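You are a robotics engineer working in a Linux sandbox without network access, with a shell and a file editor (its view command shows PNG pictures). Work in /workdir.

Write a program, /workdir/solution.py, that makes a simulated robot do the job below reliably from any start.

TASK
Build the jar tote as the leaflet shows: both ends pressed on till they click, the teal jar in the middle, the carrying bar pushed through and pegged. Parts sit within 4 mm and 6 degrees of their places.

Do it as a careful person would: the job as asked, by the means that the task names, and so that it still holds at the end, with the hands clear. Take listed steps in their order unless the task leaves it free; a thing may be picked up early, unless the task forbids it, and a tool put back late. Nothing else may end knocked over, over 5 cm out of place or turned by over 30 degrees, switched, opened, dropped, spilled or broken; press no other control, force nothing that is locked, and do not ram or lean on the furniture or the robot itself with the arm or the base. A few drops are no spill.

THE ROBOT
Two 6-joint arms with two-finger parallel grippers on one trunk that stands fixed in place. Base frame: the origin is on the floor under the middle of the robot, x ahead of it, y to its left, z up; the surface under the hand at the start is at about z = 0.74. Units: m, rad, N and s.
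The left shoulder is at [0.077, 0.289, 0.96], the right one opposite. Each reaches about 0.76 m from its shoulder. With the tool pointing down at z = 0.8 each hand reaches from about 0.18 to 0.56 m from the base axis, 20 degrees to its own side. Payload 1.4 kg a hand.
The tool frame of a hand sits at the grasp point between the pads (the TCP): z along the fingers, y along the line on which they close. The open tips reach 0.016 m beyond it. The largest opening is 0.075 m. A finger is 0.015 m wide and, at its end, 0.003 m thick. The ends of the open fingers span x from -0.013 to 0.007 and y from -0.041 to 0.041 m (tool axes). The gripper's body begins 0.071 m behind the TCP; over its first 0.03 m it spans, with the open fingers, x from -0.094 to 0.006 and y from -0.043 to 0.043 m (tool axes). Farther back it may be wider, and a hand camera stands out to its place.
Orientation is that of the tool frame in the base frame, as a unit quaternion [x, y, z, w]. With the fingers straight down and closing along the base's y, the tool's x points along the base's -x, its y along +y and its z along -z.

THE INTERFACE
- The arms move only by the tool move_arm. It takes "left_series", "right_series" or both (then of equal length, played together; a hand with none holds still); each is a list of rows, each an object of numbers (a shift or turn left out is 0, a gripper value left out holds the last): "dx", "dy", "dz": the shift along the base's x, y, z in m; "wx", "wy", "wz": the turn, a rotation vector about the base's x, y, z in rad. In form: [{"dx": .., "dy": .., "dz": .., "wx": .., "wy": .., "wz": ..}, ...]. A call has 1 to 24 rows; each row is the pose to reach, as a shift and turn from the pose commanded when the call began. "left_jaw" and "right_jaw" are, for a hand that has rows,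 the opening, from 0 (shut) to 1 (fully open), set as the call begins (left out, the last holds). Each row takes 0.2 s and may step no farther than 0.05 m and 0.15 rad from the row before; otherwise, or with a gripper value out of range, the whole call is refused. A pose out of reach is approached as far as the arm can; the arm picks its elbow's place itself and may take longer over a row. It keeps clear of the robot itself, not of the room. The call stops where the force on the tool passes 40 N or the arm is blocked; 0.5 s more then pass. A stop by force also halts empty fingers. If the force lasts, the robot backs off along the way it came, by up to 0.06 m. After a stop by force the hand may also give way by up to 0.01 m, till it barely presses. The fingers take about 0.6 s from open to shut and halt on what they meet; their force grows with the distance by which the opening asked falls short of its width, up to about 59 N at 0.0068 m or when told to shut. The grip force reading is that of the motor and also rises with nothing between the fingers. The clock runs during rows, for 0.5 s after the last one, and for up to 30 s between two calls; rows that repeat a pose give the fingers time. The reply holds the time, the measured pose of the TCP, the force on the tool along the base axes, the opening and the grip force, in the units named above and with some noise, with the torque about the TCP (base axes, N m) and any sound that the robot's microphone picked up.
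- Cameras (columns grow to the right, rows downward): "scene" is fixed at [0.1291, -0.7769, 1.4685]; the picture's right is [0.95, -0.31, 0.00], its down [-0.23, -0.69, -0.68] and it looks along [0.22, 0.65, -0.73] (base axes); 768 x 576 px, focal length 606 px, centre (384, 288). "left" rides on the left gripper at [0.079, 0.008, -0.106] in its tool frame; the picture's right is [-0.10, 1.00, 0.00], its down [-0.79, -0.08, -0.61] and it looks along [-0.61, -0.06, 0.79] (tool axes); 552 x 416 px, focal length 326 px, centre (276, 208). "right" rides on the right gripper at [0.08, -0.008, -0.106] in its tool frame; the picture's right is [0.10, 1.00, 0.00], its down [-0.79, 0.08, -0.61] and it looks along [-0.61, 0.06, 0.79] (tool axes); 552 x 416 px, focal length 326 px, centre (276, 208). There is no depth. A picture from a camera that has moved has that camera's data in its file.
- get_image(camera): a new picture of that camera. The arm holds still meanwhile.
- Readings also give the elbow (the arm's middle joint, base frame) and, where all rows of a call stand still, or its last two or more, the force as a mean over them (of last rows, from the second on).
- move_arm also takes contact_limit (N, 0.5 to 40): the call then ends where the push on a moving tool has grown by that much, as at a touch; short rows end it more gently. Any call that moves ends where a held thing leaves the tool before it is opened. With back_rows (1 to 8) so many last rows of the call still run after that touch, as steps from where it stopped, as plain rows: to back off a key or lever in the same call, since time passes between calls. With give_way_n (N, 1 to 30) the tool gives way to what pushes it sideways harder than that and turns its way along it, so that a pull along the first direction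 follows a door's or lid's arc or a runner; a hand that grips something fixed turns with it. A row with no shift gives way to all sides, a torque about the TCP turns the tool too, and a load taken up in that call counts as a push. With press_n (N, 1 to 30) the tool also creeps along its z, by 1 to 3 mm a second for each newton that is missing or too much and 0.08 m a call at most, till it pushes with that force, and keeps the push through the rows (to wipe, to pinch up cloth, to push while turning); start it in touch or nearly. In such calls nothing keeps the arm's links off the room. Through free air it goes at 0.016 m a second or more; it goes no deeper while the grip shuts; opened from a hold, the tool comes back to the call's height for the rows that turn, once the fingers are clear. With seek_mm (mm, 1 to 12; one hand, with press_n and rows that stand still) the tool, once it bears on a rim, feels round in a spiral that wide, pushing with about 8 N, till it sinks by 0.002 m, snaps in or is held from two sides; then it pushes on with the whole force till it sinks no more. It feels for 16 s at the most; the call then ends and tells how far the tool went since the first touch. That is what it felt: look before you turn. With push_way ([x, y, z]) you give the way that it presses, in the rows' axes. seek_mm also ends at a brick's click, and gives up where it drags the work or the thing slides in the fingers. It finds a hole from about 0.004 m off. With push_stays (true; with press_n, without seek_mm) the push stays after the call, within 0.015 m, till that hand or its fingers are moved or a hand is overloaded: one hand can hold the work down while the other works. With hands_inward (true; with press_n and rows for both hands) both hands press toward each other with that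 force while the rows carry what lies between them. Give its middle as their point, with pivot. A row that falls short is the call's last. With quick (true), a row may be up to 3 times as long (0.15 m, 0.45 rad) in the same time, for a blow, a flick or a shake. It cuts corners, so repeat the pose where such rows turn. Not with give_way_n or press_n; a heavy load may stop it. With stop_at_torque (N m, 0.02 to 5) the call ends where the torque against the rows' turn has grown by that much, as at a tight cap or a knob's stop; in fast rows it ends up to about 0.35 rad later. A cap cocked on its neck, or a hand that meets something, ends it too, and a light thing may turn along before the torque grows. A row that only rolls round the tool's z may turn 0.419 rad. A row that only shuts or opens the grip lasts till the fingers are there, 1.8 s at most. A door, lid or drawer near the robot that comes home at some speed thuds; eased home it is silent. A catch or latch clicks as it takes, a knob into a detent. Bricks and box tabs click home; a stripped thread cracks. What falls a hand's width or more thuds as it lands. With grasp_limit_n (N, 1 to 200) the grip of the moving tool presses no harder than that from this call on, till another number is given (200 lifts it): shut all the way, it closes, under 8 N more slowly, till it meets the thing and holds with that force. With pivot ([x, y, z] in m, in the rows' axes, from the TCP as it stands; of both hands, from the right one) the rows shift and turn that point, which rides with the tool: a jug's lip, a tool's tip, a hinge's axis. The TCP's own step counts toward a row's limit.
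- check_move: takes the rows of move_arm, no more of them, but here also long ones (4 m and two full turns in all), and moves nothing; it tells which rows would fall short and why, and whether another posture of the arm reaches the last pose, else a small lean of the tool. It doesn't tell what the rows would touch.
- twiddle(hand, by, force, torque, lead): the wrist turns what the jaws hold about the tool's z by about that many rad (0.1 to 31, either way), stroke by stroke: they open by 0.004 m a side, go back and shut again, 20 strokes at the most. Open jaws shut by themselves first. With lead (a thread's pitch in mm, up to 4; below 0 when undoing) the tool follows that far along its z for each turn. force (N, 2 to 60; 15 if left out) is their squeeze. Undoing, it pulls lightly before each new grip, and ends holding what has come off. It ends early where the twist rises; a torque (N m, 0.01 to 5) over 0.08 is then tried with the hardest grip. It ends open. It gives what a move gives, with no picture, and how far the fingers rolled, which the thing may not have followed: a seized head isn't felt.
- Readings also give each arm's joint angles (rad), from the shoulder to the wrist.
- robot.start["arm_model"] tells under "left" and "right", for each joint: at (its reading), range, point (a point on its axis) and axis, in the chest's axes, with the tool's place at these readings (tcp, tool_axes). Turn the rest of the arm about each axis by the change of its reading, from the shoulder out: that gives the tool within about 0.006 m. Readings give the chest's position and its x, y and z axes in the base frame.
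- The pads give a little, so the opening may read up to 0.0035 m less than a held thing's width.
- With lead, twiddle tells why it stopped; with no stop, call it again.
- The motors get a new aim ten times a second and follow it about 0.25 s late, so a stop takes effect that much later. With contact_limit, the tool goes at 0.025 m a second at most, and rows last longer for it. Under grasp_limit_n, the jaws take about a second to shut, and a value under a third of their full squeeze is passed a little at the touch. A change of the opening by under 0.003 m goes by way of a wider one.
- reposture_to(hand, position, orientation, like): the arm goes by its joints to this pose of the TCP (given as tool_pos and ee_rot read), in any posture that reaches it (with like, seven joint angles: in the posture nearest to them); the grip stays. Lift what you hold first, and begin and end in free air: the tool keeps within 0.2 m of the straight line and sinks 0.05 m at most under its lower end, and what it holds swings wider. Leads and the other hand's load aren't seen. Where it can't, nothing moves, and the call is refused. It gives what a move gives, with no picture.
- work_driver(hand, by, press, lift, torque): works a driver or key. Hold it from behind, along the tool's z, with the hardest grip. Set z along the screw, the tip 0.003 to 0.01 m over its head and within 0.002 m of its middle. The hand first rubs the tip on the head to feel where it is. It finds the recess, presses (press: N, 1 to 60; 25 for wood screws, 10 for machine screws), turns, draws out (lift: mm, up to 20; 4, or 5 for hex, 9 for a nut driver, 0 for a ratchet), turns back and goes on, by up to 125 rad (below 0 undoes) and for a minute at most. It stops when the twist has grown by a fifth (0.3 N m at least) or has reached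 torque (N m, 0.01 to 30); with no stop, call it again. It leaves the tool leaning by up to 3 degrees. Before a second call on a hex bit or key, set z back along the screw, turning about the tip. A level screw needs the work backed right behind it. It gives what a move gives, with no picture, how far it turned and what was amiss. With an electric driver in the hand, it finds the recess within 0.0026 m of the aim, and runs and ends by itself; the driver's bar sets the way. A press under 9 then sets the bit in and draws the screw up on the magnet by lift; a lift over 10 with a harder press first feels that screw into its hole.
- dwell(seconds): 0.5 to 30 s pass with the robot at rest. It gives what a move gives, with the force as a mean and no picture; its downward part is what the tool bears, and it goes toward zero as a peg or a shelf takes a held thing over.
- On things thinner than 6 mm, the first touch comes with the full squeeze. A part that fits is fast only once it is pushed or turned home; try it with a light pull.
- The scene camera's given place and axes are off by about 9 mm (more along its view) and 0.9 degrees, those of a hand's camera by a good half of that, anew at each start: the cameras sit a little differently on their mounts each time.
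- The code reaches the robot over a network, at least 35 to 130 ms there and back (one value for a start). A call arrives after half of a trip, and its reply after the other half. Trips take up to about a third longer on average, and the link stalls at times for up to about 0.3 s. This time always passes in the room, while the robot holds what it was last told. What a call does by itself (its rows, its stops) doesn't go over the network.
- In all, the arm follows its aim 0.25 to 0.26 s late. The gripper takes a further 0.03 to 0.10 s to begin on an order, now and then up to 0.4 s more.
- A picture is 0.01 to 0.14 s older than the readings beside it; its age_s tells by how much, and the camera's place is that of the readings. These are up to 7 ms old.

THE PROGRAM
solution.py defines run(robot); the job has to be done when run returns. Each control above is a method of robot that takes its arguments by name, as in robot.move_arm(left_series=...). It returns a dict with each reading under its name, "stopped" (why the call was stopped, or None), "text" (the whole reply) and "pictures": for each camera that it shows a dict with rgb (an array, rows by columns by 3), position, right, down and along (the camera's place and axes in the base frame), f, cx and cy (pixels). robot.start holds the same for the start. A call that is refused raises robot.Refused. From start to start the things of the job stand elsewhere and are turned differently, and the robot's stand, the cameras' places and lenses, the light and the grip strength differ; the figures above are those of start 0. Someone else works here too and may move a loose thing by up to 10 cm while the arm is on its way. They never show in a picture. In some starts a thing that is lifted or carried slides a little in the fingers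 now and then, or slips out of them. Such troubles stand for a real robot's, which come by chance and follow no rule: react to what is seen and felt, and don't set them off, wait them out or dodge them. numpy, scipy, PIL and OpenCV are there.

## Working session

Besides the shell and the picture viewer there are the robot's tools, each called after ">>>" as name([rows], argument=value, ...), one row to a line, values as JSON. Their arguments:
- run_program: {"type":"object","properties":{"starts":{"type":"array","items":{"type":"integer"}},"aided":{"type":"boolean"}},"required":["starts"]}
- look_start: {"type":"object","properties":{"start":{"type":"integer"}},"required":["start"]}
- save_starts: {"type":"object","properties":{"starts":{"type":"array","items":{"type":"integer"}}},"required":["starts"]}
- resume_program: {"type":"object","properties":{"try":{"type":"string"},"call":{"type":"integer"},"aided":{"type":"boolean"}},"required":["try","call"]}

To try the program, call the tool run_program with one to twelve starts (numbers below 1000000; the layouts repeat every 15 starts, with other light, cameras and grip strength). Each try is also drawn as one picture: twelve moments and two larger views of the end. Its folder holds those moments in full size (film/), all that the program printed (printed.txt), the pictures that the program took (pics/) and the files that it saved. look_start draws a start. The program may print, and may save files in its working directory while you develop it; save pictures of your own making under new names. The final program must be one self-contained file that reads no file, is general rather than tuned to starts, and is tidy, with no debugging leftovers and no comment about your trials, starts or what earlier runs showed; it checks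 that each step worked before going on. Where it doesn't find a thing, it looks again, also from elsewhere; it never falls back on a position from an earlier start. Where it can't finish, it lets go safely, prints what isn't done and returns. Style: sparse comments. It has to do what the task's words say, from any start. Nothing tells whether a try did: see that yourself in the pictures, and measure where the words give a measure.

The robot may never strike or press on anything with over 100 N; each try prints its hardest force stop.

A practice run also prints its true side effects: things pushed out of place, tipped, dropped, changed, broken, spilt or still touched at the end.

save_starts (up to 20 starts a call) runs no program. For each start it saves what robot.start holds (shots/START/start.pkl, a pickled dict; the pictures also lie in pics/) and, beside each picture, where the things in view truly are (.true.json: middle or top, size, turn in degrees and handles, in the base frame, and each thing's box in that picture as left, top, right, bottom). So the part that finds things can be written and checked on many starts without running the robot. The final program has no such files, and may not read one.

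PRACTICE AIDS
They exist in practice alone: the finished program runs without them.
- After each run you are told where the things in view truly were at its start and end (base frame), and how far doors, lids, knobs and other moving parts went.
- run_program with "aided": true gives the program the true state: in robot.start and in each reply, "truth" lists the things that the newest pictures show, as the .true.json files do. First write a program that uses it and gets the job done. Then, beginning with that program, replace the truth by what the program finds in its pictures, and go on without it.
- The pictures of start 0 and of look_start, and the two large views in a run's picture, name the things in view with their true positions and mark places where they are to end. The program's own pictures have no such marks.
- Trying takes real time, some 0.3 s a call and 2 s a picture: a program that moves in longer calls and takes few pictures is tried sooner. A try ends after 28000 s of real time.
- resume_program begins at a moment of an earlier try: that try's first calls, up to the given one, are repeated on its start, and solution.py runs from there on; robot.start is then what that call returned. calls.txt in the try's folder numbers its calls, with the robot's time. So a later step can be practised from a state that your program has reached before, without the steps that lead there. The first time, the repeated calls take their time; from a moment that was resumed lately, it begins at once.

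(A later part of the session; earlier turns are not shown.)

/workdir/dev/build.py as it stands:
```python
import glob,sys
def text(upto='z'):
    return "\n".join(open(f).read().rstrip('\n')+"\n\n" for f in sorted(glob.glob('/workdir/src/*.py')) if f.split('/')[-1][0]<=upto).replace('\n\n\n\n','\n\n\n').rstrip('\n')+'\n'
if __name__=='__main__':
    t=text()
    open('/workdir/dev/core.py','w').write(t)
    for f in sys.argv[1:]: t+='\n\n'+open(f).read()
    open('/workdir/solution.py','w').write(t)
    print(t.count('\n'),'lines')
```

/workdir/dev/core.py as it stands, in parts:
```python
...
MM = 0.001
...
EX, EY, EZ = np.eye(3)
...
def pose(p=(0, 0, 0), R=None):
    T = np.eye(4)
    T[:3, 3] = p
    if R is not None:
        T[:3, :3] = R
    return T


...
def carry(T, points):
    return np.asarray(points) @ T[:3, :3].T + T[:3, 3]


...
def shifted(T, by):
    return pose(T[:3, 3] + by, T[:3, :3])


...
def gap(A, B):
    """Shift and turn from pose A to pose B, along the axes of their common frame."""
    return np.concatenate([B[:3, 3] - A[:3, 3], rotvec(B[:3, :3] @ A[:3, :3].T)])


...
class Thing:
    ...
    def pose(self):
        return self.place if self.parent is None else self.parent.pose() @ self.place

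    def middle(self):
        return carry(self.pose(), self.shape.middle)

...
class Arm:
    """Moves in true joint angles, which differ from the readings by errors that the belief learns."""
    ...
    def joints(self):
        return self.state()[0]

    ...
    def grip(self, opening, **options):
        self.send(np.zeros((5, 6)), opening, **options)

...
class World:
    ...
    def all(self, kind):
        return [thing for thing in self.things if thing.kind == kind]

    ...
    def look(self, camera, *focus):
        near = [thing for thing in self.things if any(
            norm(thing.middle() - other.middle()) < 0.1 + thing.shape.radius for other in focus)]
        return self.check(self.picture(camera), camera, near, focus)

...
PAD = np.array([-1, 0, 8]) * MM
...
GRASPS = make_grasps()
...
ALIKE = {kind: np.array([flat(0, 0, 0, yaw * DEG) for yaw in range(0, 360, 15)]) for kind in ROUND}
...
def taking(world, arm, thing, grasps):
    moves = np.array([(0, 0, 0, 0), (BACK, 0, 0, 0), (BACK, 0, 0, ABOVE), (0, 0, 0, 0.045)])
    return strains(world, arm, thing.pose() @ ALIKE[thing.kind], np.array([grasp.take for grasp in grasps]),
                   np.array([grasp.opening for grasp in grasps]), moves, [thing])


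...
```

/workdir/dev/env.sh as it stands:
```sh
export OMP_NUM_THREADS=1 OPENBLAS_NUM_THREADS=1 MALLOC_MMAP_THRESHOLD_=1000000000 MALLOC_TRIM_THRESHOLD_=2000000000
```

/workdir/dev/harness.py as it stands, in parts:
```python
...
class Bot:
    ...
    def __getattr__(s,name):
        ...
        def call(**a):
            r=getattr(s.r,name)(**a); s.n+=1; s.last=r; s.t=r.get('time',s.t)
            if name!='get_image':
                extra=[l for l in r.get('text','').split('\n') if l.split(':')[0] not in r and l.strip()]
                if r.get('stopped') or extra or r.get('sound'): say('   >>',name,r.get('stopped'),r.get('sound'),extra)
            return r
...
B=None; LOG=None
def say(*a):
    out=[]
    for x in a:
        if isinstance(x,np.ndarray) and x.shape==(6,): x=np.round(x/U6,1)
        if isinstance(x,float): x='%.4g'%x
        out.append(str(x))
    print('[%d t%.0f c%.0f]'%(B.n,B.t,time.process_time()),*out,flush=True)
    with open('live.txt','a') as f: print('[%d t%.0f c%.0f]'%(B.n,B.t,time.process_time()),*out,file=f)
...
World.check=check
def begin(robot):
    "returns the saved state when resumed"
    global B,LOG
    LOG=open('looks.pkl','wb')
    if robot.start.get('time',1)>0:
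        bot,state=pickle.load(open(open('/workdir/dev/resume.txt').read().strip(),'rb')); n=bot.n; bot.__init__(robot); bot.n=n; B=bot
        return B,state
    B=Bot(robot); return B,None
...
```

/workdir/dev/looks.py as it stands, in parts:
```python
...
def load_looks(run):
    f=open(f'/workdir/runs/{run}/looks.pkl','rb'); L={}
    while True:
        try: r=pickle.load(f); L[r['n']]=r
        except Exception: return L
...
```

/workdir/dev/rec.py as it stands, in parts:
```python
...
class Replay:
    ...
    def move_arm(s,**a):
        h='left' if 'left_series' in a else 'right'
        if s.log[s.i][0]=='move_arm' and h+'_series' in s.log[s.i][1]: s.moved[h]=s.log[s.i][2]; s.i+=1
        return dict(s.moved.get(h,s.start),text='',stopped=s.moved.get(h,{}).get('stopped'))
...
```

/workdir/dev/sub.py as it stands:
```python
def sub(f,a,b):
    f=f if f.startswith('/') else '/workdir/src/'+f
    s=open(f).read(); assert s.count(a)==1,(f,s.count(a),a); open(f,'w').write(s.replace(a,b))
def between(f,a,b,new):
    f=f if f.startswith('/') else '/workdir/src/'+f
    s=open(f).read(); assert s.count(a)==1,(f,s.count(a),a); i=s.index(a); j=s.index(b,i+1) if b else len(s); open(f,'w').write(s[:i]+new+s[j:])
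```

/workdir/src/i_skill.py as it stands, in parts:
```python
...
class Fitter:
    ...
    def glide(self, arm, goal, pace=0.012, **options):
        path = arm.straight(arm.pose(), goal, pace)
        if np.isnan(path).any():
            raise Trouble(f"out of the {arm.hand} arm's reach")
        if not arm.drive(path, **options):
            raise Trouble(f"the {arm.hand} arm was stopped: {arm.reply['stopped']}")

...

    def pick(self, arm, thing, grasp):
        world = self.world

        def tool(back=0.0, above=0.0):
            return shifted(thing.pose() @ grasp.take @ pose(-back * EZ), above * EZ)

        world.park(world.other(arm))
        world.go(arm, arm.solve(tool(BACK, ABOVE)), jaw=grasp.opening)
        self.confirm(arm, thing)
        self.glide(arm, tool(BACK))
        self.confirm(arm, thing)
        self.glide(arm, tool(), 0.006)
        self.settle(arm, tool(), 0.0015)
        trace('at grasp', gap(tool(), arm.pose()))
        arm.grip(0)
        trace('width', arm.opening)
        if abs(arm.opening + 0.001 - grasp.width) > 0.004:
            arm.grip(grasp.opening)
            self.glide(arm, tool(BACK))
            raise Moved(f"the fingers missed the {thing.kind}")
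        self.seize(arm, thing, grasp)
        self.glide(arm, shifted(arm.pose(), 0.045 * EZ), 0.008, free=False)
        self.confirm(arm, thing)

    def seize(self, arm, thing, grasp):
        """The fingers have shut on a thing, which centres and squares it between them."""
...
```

```bash
cd /workdir/dev; . ./env.sh; grep -v '^left_\|^right_\|^chest' ../runs/016_start0/printed.txt | cut -c1-170 | head -90; python looks.py 016_start0 420 $(python -c "
from looks import *
print(*[n for n in load_looks('016_start0') if n>28][:16])")
```

```text
[27 t50 c15] lacking [] 0.43 (np.float64(0.6190000000000003), np.float64(0.010000000000000453))
[27 t50 c15] == checkpoint 
[27 t50 c15] plan 0.9944 left [0.   0.   0.16] [ 0.   -0.77 -0.64]
[29 t55 c15] look left sla? sta? end+* end+
[29 t55 c15] confirm [ 0.1 -0.1  0.6  0.   0.   0.1]
[31 t57 c16] look left sla? sta? end+* end+
[31 t57 c16] confirm [-0.5  0.2  0.1 -0.  -0.  -0.1]
[33 t61 c16] at grasp [ 0.6  0.1 -0.6 -0.2  0.   0.1]
[34 t63 c16] width 0.0153
[36 t65 c16] look left sla? sta? end+* end+
[36 t65 c16] confirm [-0.4  0.6 -0.5 -0.1  0.1  0.2]
[36 t65 c16] hold [-0.1  0.6 -1.7 -0.1  0.1  0.2]
[39 t73 c16] look left flo?* sla? sla? bar+ end+*
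[39 t73 c16] hover [[-2.9, 5.1, 2.3], [-2.5, 5.1, 2.7]] tilt [ 0.5  0.5 -0.5] sd 2.18 F [ 0.5 -2.4  0. ]
[40 t75 c16] high [[4.1, 1.1, -6.1], [4.1, 1.1, -5.8]] tilt [ 0.5 -0.7  0.1] sd 2.08 F [ 0.1 -0.3  0.8]
[40 t75 c16] watch 9 [0.47 0.54 0.56 0.58]
[43 t81 c17] look right flo+* sla+ sla+ bar+ end+*
[43 t81 c17] watched [[4.0, 1.7, -8.3], [4.1, 1.7, -7.7]] tilt [ 0.9 -0.7 -0.1] sd 0.51 F [ 0.1 -0.3  0.8]
[44 t84 c17] near [[1.0, -0.1, -5.4], [0.8, -0.1, -5.4]] tilt [ 0.  -0.4  0.2] sd 0.94 F [ 2.2 -4.2 -0.7]
[45 t84 c17] look right flo+* sla+ sla+ bar+ end+*
[45 t84 c17] watched [[-0.1, 0.7, -5.7], [-0.3, 0.7, -5.7]] tilt [-0.1 -0.2  0.3] sd 0.44 F [ 2.2 -4.2 -0.7]
[48 t88 c17] near [[2.0, 0.1, -1.8], [2.0, 0.1, -1.8]] tilt [ 0.  -0.3 -0. ] sd 0.96 F [-1.5  1.4 -0.6]
[49 t88 c18] look right flo+* sla+ sla+ bar+ end+*
[49 t88 c18] watched [[1.4, 0.1, -1.3], [1.4, 0.1, -1.3]] tilt [ 0.  -0.2 -0.1] sd 0.42 F [-1.5  1.4 -0.6]
[50 t90 c18] push 0.008 True [[-0.5, 0.4, 9.9], [-0.5, 0.4, 9.9]] tilt [ 0.   0.  -0.1] sd 0.58 F [ 0.4 -0.7  0.4]
[51 t91 c18] push 0.003 True [[-0.7, -0.2, 8.8], [-0.6, -0.2, 8.8]] tilt [-0.   0.1 -0. ] sd 0.66 F [-0.4 -0.8  3.7]
[52 t91 c18] look right flo+* sla+ sla+ bar+ end+*
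[52 t91 c18] watched [[-0.6, -0.3, 9.6], [-0.6, -0.3, 9.5]] tilt [-0.1  0.2 -0.1] sd 0.38 F [-0.4 -0.8  3.7]
[53 t93 c18] push -0.002 True [[-1.0, -0.4, 2.8], [-0.8, -0.4, 2.6]] tilt [-0.2  0.1 -0.2] sd 0.68 F [-0.5 -2.1  3.1]
[54 t95 c18] push -0.008 True [[-0.8, -1.0, 1.7], [-0.7, -1.0, 1.5]] tilt [-0.3  0.2 -0.2] sd 0.75 F [ 0.4 -2.4  4.3]
[55 t95 c18] look right flo+* sla+ sla+ bar+ end+*
[55 t95 c18] watched [[-0.7, -0.1, 1.4], [-0.5, -0.1, 1.3]] tilt [-0.2  0.1 -0.4] sd 0.36 F [ 0.4 -2.4  4.3]
[56 t97 c18] push -0.015 True [[0.5, -3.6, 0.9], [0.5, -3.6, 0.3]] tilt [-0.9  0.  -0. ] sd 0.55 F [-0.9 -0.8  6.3]
[57 t98 c18] push -0.022 True [[0.4, -6.7, 0.8], [0.2, -6.8, -0.3]] tilt [-1.6  0.1  0.2] sd 0.73 F [-1.7 -1.   7.6]
[58 t98 c19] look right flo+* sla+ sla+ bar+ end+*
[58 t98 c19] watched [[-0.9, 0.0, 1.2], [-0.8, 0.0, 1.5]] tilt [ 0.4  0.6 -0.2] sd 0.47 F [-1.7 -1.   7.6]
[58 t98 c19] time: 98.2
left joints allow a turn about the tool's z of: [2.967, -1.047]
[59 t99 c19] relaxed [[-0.4, -0.6, 2.5], [-0.4, -0.6, 2.7]] tilt [ 0.3  0.6 -0. ] sd 0.68 F [-1.9  4.4 -0.7]
[61 t101 c19] look right flo+* sla+ sla+ bar+ end+*
[63 t104 c19] look left flo?* sla? sla? bar? end+*
[64 t104 c19] look right flo+* sla+ sla+ bar+ end+*
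[64 t104 c19] left [[-1.2, 0.3, 1.3], [-0.9, 0.3, 1.6]] tilt [ 0.4  0.6 -0.3] sd 0.35 F [-2.9  5.5 -1.3]
[64 t104 c19] == checkpoint 
[64 t104 c19] plan 0.4111 left [0.   0.   0.16] [ 0.   -0.34 -0.94]
[68 t115 c20] look left sla? sta+ end+*
[68 t115 c20] confirm [ 0.5  0.5 -0.7 -0.1 -0.   0. ]
[70 t117 c20] look left sla? sta+ end+*
[70 t117 c20] confirm [ 0.2 -0.1 -0.2  0.   0.1 -0.1]
[74 t123 c20] at grasp [ 1.8 -0.4  0.3 -0.2 -0.4 -0.1]
[75 t124 c20] width 0.0151
[77 t127 c20] look left sla? sta+ end+*
[77 t127 c20] confirm [ 0.1 -0.3  0.4  0.1 -0.1  0.1]
[77 t127 c20] hold [ 2.9 -0.3 -0.3  0.1  0.3  0.1]
[79 t132 c20] look left flo+* sla+ sla+ sla? sla? bar+ end+ end+*
[79 t132 c20] hover [[3.2, 3.9, -2.0], [3.4, 3.9, -1.5]] tilt [ 0.7 -0.3 -0.3] sd 1.79 F [ 0.4 -0.2  0.4]
[80 t134 c20] high [[-0.4, 2.5, -0.6], [-0.3, 2.5, -0.4]] tilt [ 0.3  0.1 -0.2] sd 1.82 F [-0.8 -0.6  0.5]
[80 t134 c21] watch 8 [0.21 0.22 0.23 0.36]
[83 t142 c21] look right flo+* sla+ sla+ sla? sla? bar? end? end+*
[83 t142 c21] watched [[0.7, 4.7, -1.7], [0.6, 4.7, -1.1]] tilt [ 0.8 -0.2  0.2] sd 0.27 F [-0.8 -0.6  0.5]
[84 t144 c21] near [[-0.2, 1.2, -0.9], [-0.4, 1.2, -0.9]] tilt [0.  0.1 0.3] sd 0.82 F [ 0.4 -1.2 -1.2]
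[85 t144 c21] look right flo+* sla+ sla+ sla? sla? bar? end? end+*
[85 t144 c21] watched [[-0.6, 1.0, -0.8], [-0.7, 1.0, -0.8]] tilt [0.1 0.1 0.2] sd 0.24 F [ 0.4 -1.2 -1.2]
[88 t147 c22] near [[-0.2, 0.5, -0.6], [-0.2, 0.5, -0.5]] tilt [ 0.1 -0.   0. ] sd 0.64 F [-0.3  0.7 -1.2]
[89 t147 c22] look right flo+* sla+ sla+ sla? sla? bar? end? end+*
[89 t147 c22] watched [[-0.4, 0.0, -0.0], [-0.3, 0.0, -0.0]] tilt [ 0.   0.  -0.1] sd 0.22 F [-0.3  0.7 -1.2]
[90 t149 c22] push 0.008 True [[0.2, -0.7, 9.2], [0.1, -0.7, 9.2]] tilt [-0.1 -0.1  0.1] sd 0.65 F [ 0.  -0.7  1. ]
[91 t151 c22] push 0.003 True [[-0.3, -0.2, 8.8], [-0.1, -0.2, 8.8]] tilt [ 0.  -0.  -0.2] sd 0.68 F [1.1 0.2 6.1]
[92 t151 c22] look right flo+* sla+ sla+ sla? sla? bar? end? end+*
[92 t151 c22] watched [[-0.1, -0.3, 9.1], [0.1, -0.3, 9.1]] tilt [-0.  -0.1 -0.2] sd 0.22 F [1.1 0.2 6.1]
[93 t153 c22] push -0.002 True [[0.6, -0.4, 0.9], [0.6, -0.4, 1.0]] tilt [ 0.1 -0.2 -0. ] sd 0.59 F [2.5 0.6 3.4]
[94 t154 c22] push -0.008 True [[-1.1, -1.2, 0.5], [-1.0, -1.2, 0.3]] tilt [-0.2  0.2 -0.1] sd 0.72 F [ 0.7 -1.   7.2]
[95 t154 c23] look right flo+* sla+ sla+ sla? sla? bar? end? end+*
[95 t154 c23] watched [[0.8, 0.1, 0.7], [1.1, 0.1, 0.9]] tilt [ 0.2 -0.5 -0.5] sd 0.24 F [ 0.7 -1.   7.2]
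[96 t156 c23] push -0.015 True [[0.3, -2.6, 0.8], [0.5, -2.6, 0.4]] tilt [-0.6 -0.  -0.2] sd 0.61 F [ 0.7 -1.5 10.2]
[97 t158 c23] push -0.022 True [[-0.9, -4.0, 0.4], [-0.8, -4.0, -0.3]] tilt [-1.1  0.3 -0.1] sd 0.75 F [-0.7 -1.4 13. ]
[98 t158 c23] look right flo+* sla+ sla+ sla? sla? bar? end? end+*
[98 t158 c23] watched [[1.2, -0.3, 0.7], [1.5, -0.3, 0.9]] tilt [ 0.2 -0.6 -0.5] sd 0.26 F [-0.7 -1.4 13. ]
[98 t158 c23] time: 157.9
left joints allow a turn about the tool's z of: [2.793, -1.396]
[99 t159 c23] relaxed [[1.3, -0.9, 2.3], [1.7, -0.9, 2.3]] tilt [ 0.1 -0.6 -0.6] sd 0.44 F [-0.1 -1.1 -0.4]
[101 t161 c24] look right flo+* sla+ sla+ sla? sla? bar? end? end+*
[103 t163 c24] look left flo+* sla+ sla? sla? sla? bar? end+ end+*
[104 t163 c24] look right flo+* sla+ sla+ sla? sla? bar? end? end+*
[104 t163 c24] left [[0.8, 0.2, 0.8], [1.1, 0.2, 1.0]] tilt [ 0.4 -0.3 -0.4] sd 0.17 F [ 1.7 -1.1 -0.1]
[104 t163 c24] == checkpoint 
```

View /workdir/dev/m1.png

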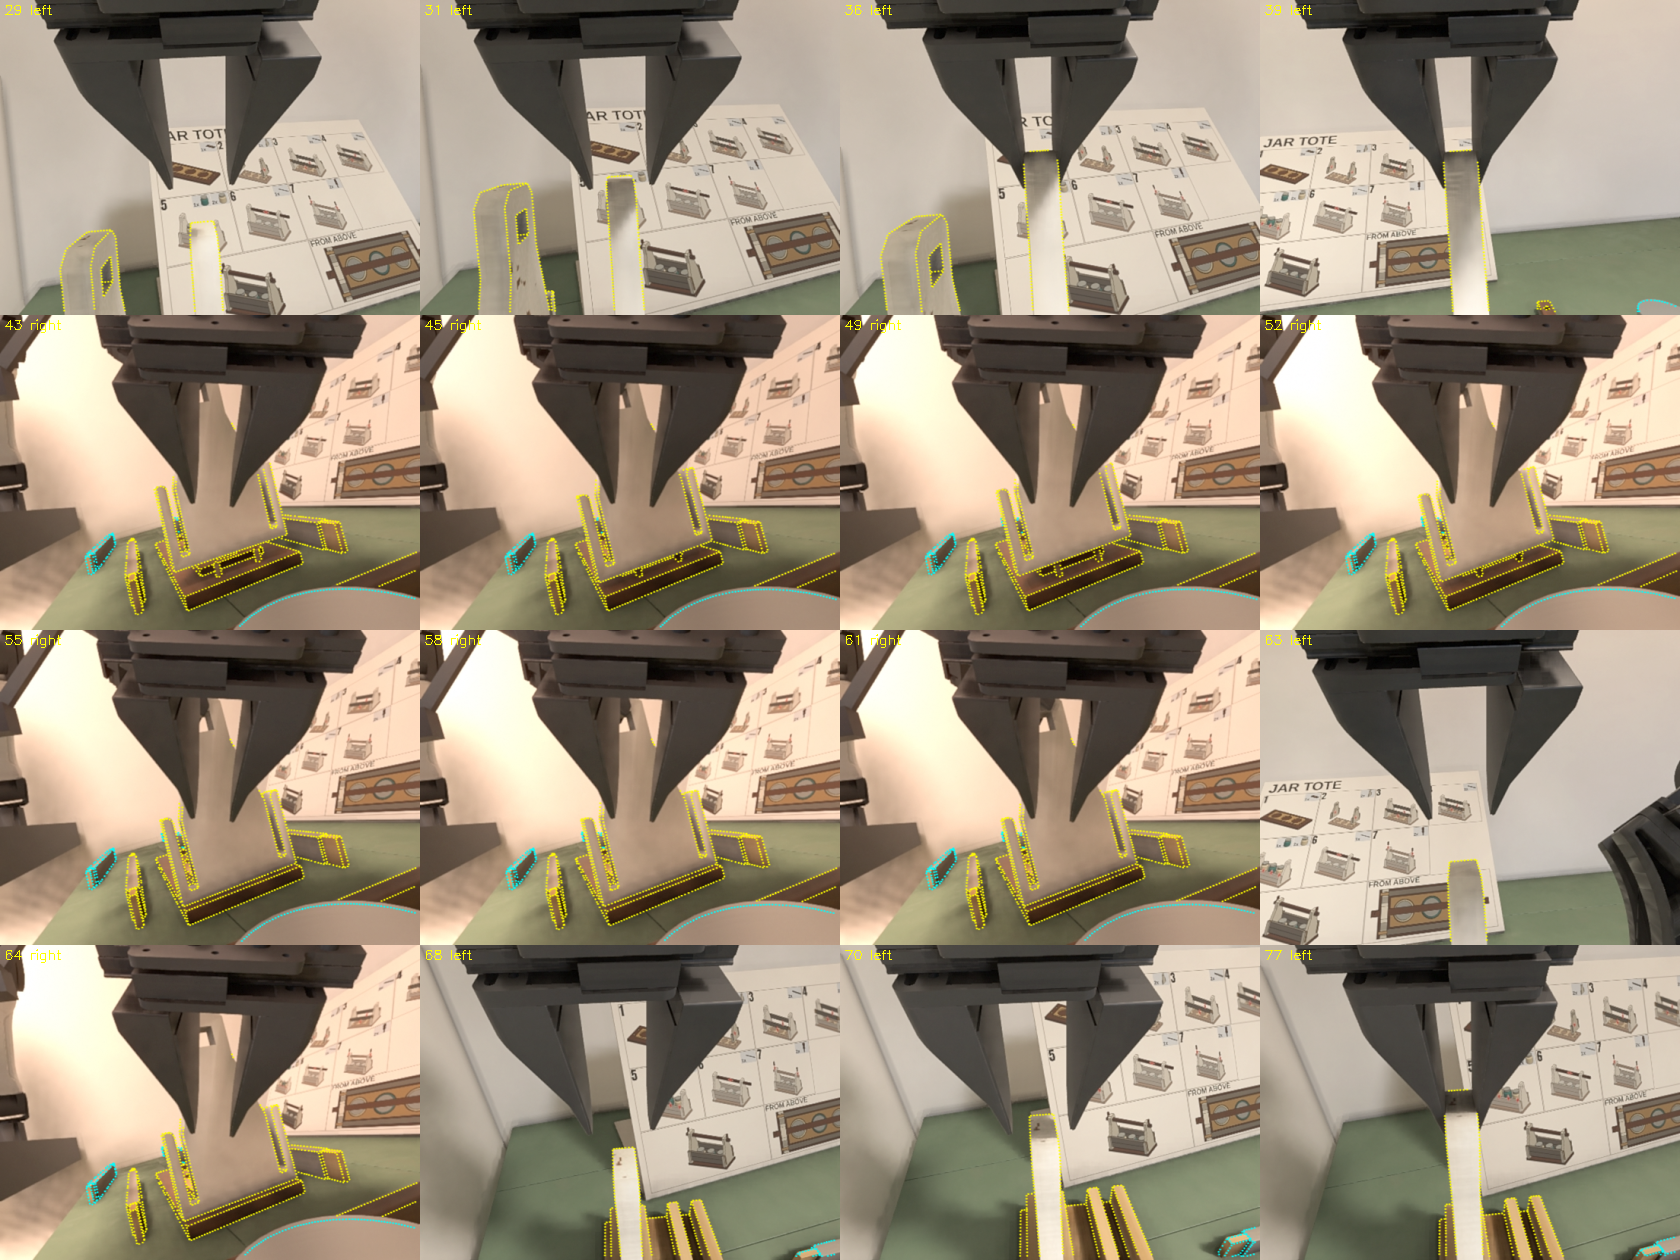

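```bash
cd /workdir/dev; . ./env.sh; python - <<'E'
from sub import *
sub('i_skill.py','''        self.seize(arm, thing, grasp)
        self.glide(arm, shifted(arm.pose(), 0.045 * EZ), 0.008, free=False)
''','''
    def pick(self, arm, thing, grasp):
        self.clasp(arm, thing, grasp)
        self.seize(arm, thing, grasp)
        self.glide(arm, shifted(arm.pose(), 0.045 * EZ), 0.008, free=False)
''')
sub('i_skill.py','''    def pick(self, arm, thing, grasp):
        world = self.world
''','''    def clasp(self, arm, thing, grasp):
        world = self.world
''')
f='/workdir/dev/harness.py'
sub(f,"if l.split(':')[0] not in r and l.strip()]","if l.split(':')[0] not in r and l.strip() and 'joints allow' not in l]")
sub(f,"def begin(robot):","""_drive=Arm.drive
def drive(a,path,push=None,free=True,jaw=None):
    r0=a.read.copy(); aim0=a.aim.copy(); q0=a.joints().copy(); tr=a.trail.copy(); ok=_drive(a,path,push,free,jaw)
    with open('drives.pkl','ab') as f: pickle.dump(dict(n=B.n,h=a.hand,q0=q0,r0=r0,aim0=aim0,path=path,push=push,free=free,ok=ok,aim=a.aim,read=a.read,q=a.joints(),held=a.held and a.held.kind,trail=tr,F=a.reply[a.hand+'_force']),f)
    return ok
Arm.drive=drive
def begin(robot):""")
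E
cat > x_press.py <<'E'
import sys; sys.path.insert(0,'/workdir/dev')
from harness import *
def run(robot):
    bot,(w,sc)=begin(robot); F=Fitter(w); f=w.all('floor')[0]
    for th in sorted(w.all('end'),key=lambda t:-t.middle()[1]):
        G_=GRASPS['end']; best=[]
        for arm in w.arms:
            c=taking(w,arm,th,G_)+np.array([g.cost*4 for g in G_])[:,None]; i,s=np.unravel_index(c.argmin(),c.shape); best.append((c.min(),arm,G_[i],s))
        c,arm,g,s=min(best,key=lambda b:b[0]); say('plan',c,arm.hand,carry(g.hold,PAD),g.hold[:3,2]); th.place=th.place@ALIKE['end'][s]
        F.clasp(arm,th,g); T0=arm.pose(); q=arm.joints(); last=0; p=carry(T0,PAD)
        for N in (8,14,18,22,26,30,34,0):
            Fs=np.outer(np.linspace(last,N,4)[1:],np.r_[-EZ,np.cross(p,-EZ)]); last=N
            ok=arm.drive(np.array([q]*3),Fs,free=False); say('push',N,ok,gap(T0,arm.pose()),np.round(arm.reply[arm.hand+'_force'],1),np.round(arm.reply[arm.hand+'_wrist_torque'],2),arm.opening)
            if not ok: break
        arm.grip(g.opening); F.glide(arm,shifted(arm.pose(),.04*EZ)); w.look(arm.camera,th,f); say(th.place[:3,3]/MM,[ (t['centre'],t.get('foot_top_z')) for t in bot.last['truth'] if 'end' in t['name']])
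E
cd ..; python dev/build.py; cp dev/x_press.py solution.py; echo /workdir/runs/016_start0/ck104.pkl > dev/resume.txt; tail -2 runs/016_start0/calls.txt; ls runs/016_start0
```

```text
1618 lines
103 163.4 s get_image
104 163.9 s get_image
calls.txt
ck104.pkl
ck27.pkl
ck64.pkl
film
film.png
live.txt
looks.pkl
pics
printed.txt
solution.py
```

>>> resume_program(try="016_start0", call=104, aided=true)

```text
start 0: the program ran to its end; ended at 234 s after 44 calls; force stops 0; side effects: none; picture: runs/017_start0/film.png
truly, at the start (base frame, m): tote floor middle [0.384, -0.024, 0.751], turned -91.0 degrees; turned peg middle [0.24, -0.507, 0.766], turned 113.0 degrees; turned peg middle [0.31, -0.492, 0.766], turned 152.0 degrees; side slat middle [0.481, -0.038, 0.754], turned -93.0 degrees; side slat middle [0.293, 0.004, 0.754], turned -90.0 degrees; side slat middle [0.237, 0.205, 0.754], turned -94.0 degrees; side slat middle [0.396, 0.268, 0.754], turned 96.0 degrees; painted jar middle [0.447, -0.324, 0.77], turned -41.0 degrees; painted jar middle [0.257, -0.313, 0.77], turned 3.0 degrees; painted jar middle [0.33, -0.315, 0.77], turned -101.0 degrees; carrying bar middle [0.402, -0.235, 0.748], turned -5.0 degrees; tote end middle [0.519, 0.258, 0.833], turned -99.0 degrees; tote end middle [0.508, 0.189, 0.833], turned -99.0 degrees; slotted stand middle [0.513, 0.224, 0.758], turned -99.0 degrees; peg block middle [0.295, -0.405, 0.754], turned -90.0 degrees; leaflet middle [0.713, 0.013, 0.873], turned -87.0 degrees
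truly, at the end (base frame, m): tote floor middle [0.384, -0.024, 0.751], turned -91.0 degrees; turned peg middle [0.24, -0.507, 0.766], turned 113.0 degrees; turned peg middle [0.31, -0.492, 0.766], turned 152.0 degrees; side slat middle [0.481, -0.038, 0.754], turned -93.0 degrees; side slat middle [0.293, 0.004, 0.754], turned -90.0 degrees; side slat middle [0.237, 0.205, 0.754], turned -94.0 degrees; side slat middle [0.396, 0.268, 0.754], turned 96.0 degrees; painted jar middle [0.447, -0.324, 0.77], turned -41.0 degrees; painted jar middle [0.257, -0.313, 0.77], turned 3.0 degrees; painted jar middle [0.33, -0.315, 0.77], turned -101.0 degrees; carrying bar middle [0.402, -0.235, 0.748], turned -5.0 degrees; tote end middle [0.385, 0.091, 0.838], turned -91.0 degrees; tote end middle [0.383, -0.139, 0.838], turned -91.0 degrees; peg block middle [0.295, -0.405, 0.754], turned -90.0 degrees; slotted stand middle [0.513, 0.224, 0.758], turned -99.0 degrees; leaflet middle [0.713, 0.013, 0.873], turned -87.0 degrees
a+ end+*
[111 t179 c3] confirm [-0.2  0.2  0.2 -0.1 -0.   0.1]
[113 t182 c3] at grasp [-0.7 -1.  -0.1  0.2 -0.  -0.3]
[114 t184 c3] width 0.0434
[115 t185 c3] push 8 True [-0.1 -0.5 -0.8 -0.   0.1 -0.2] [ 2.2 -1.2  8.9] [0.05 0.04 0.01] 0.0434
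[116 t186 c3] push 14 True [-0.8 -0.3 -2.  -0.1  0.3 -0.1] [ 1.5 -2.3 13.3] [ 0.32  0.44 -0.02] 0.0434
[117 t188 c3] push 18 True [-0.7 -0.4 -2.3 -0.1  0.3 -0.1] [ 1.2 -1.  14.5] [ 0.09  0.25 -0.04] 0.0434
[118 t189 c3] push 22 True [-0.8 -0.4 -3.  -0.1  0.3 -0.1] [ 2.5 -1.8 18.9] [0.14 0.3  0.03] 0.0434
[119 t190 c3] push 26 True [-1.6 -0.5 -3.4 -0.1  0.6 -0.1] [ 0.5 -1.4 20.1] [0.18 0.34 0.02] 0.0434
[120 t191 c3] push 30 True [-2.5  0.3 -5.5  0.1  0.8 -0.1] [ 0.4 -2.  24.6] [ 0.    0.06 -0.03] 0.0434
[121 t193 c3] push 34 True [-3.4  0.7 -9.4  0.4  1.4 -0.1] [-0.4 -0.9 28.3] [0.15 0.13 0.05] 0.0434
[122 t194 c3] push 0 True [-0.2 -0.4  0.2 -0.1 -0.   0. ] [-1.1 -0.4 -1.9] [ 0.08 -0.05 -0.05] 0.0434
[125 t198 c3] look left flo+* sla+ sla? sla+ sla+ bar+ end+ end+*
[125 t198 c3] [115.54  -0.18  12.09] [([0.385, 0.091, 0.838], [0.752, 0.923]), ([0.383, -0.139, 0.838], [0.752, 0.923])]
[125 t198 c3] plan 0.1137 right [0.   0.   0.15] [ 0.17  0.   -0.98]
[130 t211 c3] look right flo+ sla+ sla+ bar? end+*
[130 t211 c3] confirm [-0.1  0.   0.1  0.3 -0.5 -0.1]
[132 t213 c3] look right flo+ sla+ sla+ bar? end+*
[132 t213 c3] confirm [ 0.5  0.8  0.  -0.  -0.   0.1]
[136 t219 c3] at grasp [ 0.1 -0.   0.6 -0.1  0.1  0. ]
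[137 t220 c3] width 0.0435
[138 t222 c3] push 8 True [-0.1 -0.1 -0.7 -0.1  0.1 -0.1] [-0.8 -0.4  6.6] [ 0.06 -0.16  0.03] 0.0435
[139 t223 c4] push 14 True [-0.3 -0.2 -1.1 -0.1  0.1 -0. ] [ 1.6  1.  12.7] [ 0.02  0.02 -0.08] 0.0435
[140 t224 c4] push 18 True [-0.3 -0.3 -1.7 -0.2  0.2  0.1] [-1.5  0.4 12.7] [ 0.    0.   -0.08] 0.0435
[141 t225 c4] push 22 True [-0.4 -0.3 -2.  -0.2  0.3  0.1] [-1.8  0.3 17.6] [ 0.05 -0.07  0.06] 0.0435
[142 t226 c4] push 26 True [-0.5 -0.3 -2.4 -0.2  0.3  0.2] [-0.4 -0.2 22.3] [0.04 0.16 0.08] 0.0435
[143 t227 c4] push 30 True [-1.6 -1.1 -4.  -0.4  0.6  0.1] [-1.1 -0.4 24.2] [0.15 0.03 0.07] 0.0435
[144 t229 c4] push 34 True [-2.5 -1.6 -7.7 -0.7  1.2  0.2] [-1.  -0.5 27. ] [ 0.16 -0.06  0.11] 0.0435
[145 t230 c4] push 0 True [ 0.3  0.2 -0.2  0.1  0.1  0.2] [-2.3 -0.2 -1.6] [-0.07 -0.15  0.05] 0.0435
[148 t234 c4] look right flo+* sla+ sla+ bar? end+* end+
[148 t234 c4] [-115.17    0.25   12.6 ] [([0.385, 0.091, 0.838], [0.752, 0.923]), ([0.383, -0.139, 0.838], [0.752, 0.923])]
```

```bash
cd /workdir; grep -i -c 'click\|sound' runs/016_start0/calls.txt; sed -n 50,56p runs/016_start0/calls.txt; cat > solution.py <<'E'
def run(robot):
    keys=set()
    for i in range(12):
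        r=robot.move_arm(left_series=[dict(dz=-.001),dict(dz=-.002)])
        print(r['left_tool_pos'][2],r['left_force'],{k:r[k] for k in r if k not in keys and i})
        keys|=set(r)-{'sound'}
E
```

```text
0
50 89.7 s move_arm
51 91.2 s move_arm
52 91.3 s get_image
53 93.2 s move_arm
54 94.8 s move_arm
55 94.8 s get_image
56 96.7 s move_arm
```

>>> resume_program(try="016_start0", call=90, aided=true)

```text
start 0: the program ran to its end; ended at 160 s after 12 calls; force stops 0; side effects: tt end0 is still touched; picture: runs/018_start0/film.png
truly, at the start (base frame, m): tote floor middle [0.384, -0.024, 0.751], turned -91.0 degrees; turned peg middle [0.24, -0.507, 0.766], turned 113.0 degrees; turned peg middle [0.31, -0.492, 0.766], turned 152.0 degrees; side slat middle [0.481, -0.038, 0.754], turned -93.0 degrees; side slat middle [0.293, 0.004, 0.754], turned -90.0 degrees; side slat middle [0.237, 0.205, 0.754], turned -94.0 degrees; side slat middle [0.396, 0.268, 0.754], turned 96.0 degrees; painted jar middle [0.447, -0.324, 0.77], turned -41.0 degrees; painted jar middle [0.257, -0.313, 0.77], turned 3.0 degrees; painted jar middle [0.33, -0.315, 0.77], turned -101.0 degrees; carrying bar middle [0.402, -0.235, 0.748], turned -5.0 degrees; tote end middle [0.519, 0.258, 0.833], turned -99.0 degrees; tote end middle [0.508, 0.189, 0.833], turned -99.0 degrees; slotted stand middle [0.513, 0.224, 0.758], turned -99.0 degrees; peg block middle [0.295, -0.405, 0.754], turned -90.0 degrees; leaflet middle [0.713, 0.013, 0.873], turned -87.0 degrees
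truly, at the end (base frame, m): tote floor middle [0.384, -0.024, 0.751], turned -91.0 degrees; turned peg middle [0.24, -0.507, 0.766], turned 113.0 degrees; turned peg middle [0.31, -0.492, 0.766], turned 152.0 degrees; side slat middle [0.481, -0.038, 0.754], turned -93.0 degrees; side slat middle [0.293, 0.004, 0.754], turned -90.0 degrees; side slat middle [0.237, 0.205, 0.754], turned -94.0 degrees; side slat middle [0.396, 0.268, 0.754], turned 96.0 degrees; painted jar middle [0.447, -0.324, 0.77], turned -41.0 degrees; painted jar middle [0.257, -0.313, 0.77], turned 3.0 degrees; painted jar middle [0.33, -0.315, 0.77], turned -101.0 degrees; carrying bar middle [0.402, -0.235, 0.748], turned -5.0 degrees; tote end middle [0.385, 0.091, 0.838], turned -90.0 degrees; tote end middle [0.383, -0.139, 0.838], turned -91.0 degrees; slotted stand middle [0.513, 0.224, 0.758], turned -99.0 degrees; leaflet middle [0.713, 0.013, 0.873], turned -87.0 degrees; peg block middle [0.295, -0.405, 0.754], turned -90.0 degrees
0.9356 [0.7, -1.0, 4.8] {}
0.928 [-0.2, -1.3, 0.3] {}
0.9278 [-0.5, -1.2, 2.1] {}
0.9272 [0.7, 0.1, 1.4] {'heard': 'snap'}
0.9268 [0.2, -0.1, 5.2] {}
0.9267 [1.8, -1.1, 6.6] {}
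0.9265 [2.7, -1.4, 7.4] {}
0.9263 [1.3, -0.7, 8.6] {}
0.9263 [2.1, -1.2, 9.3] {}
0.926 [0.2, -1.8, 9.9] {}
0.926 [1.6, -1.1, 11.4] {}
0.9259 [-0.2, -0.4, 11.6] {}
```

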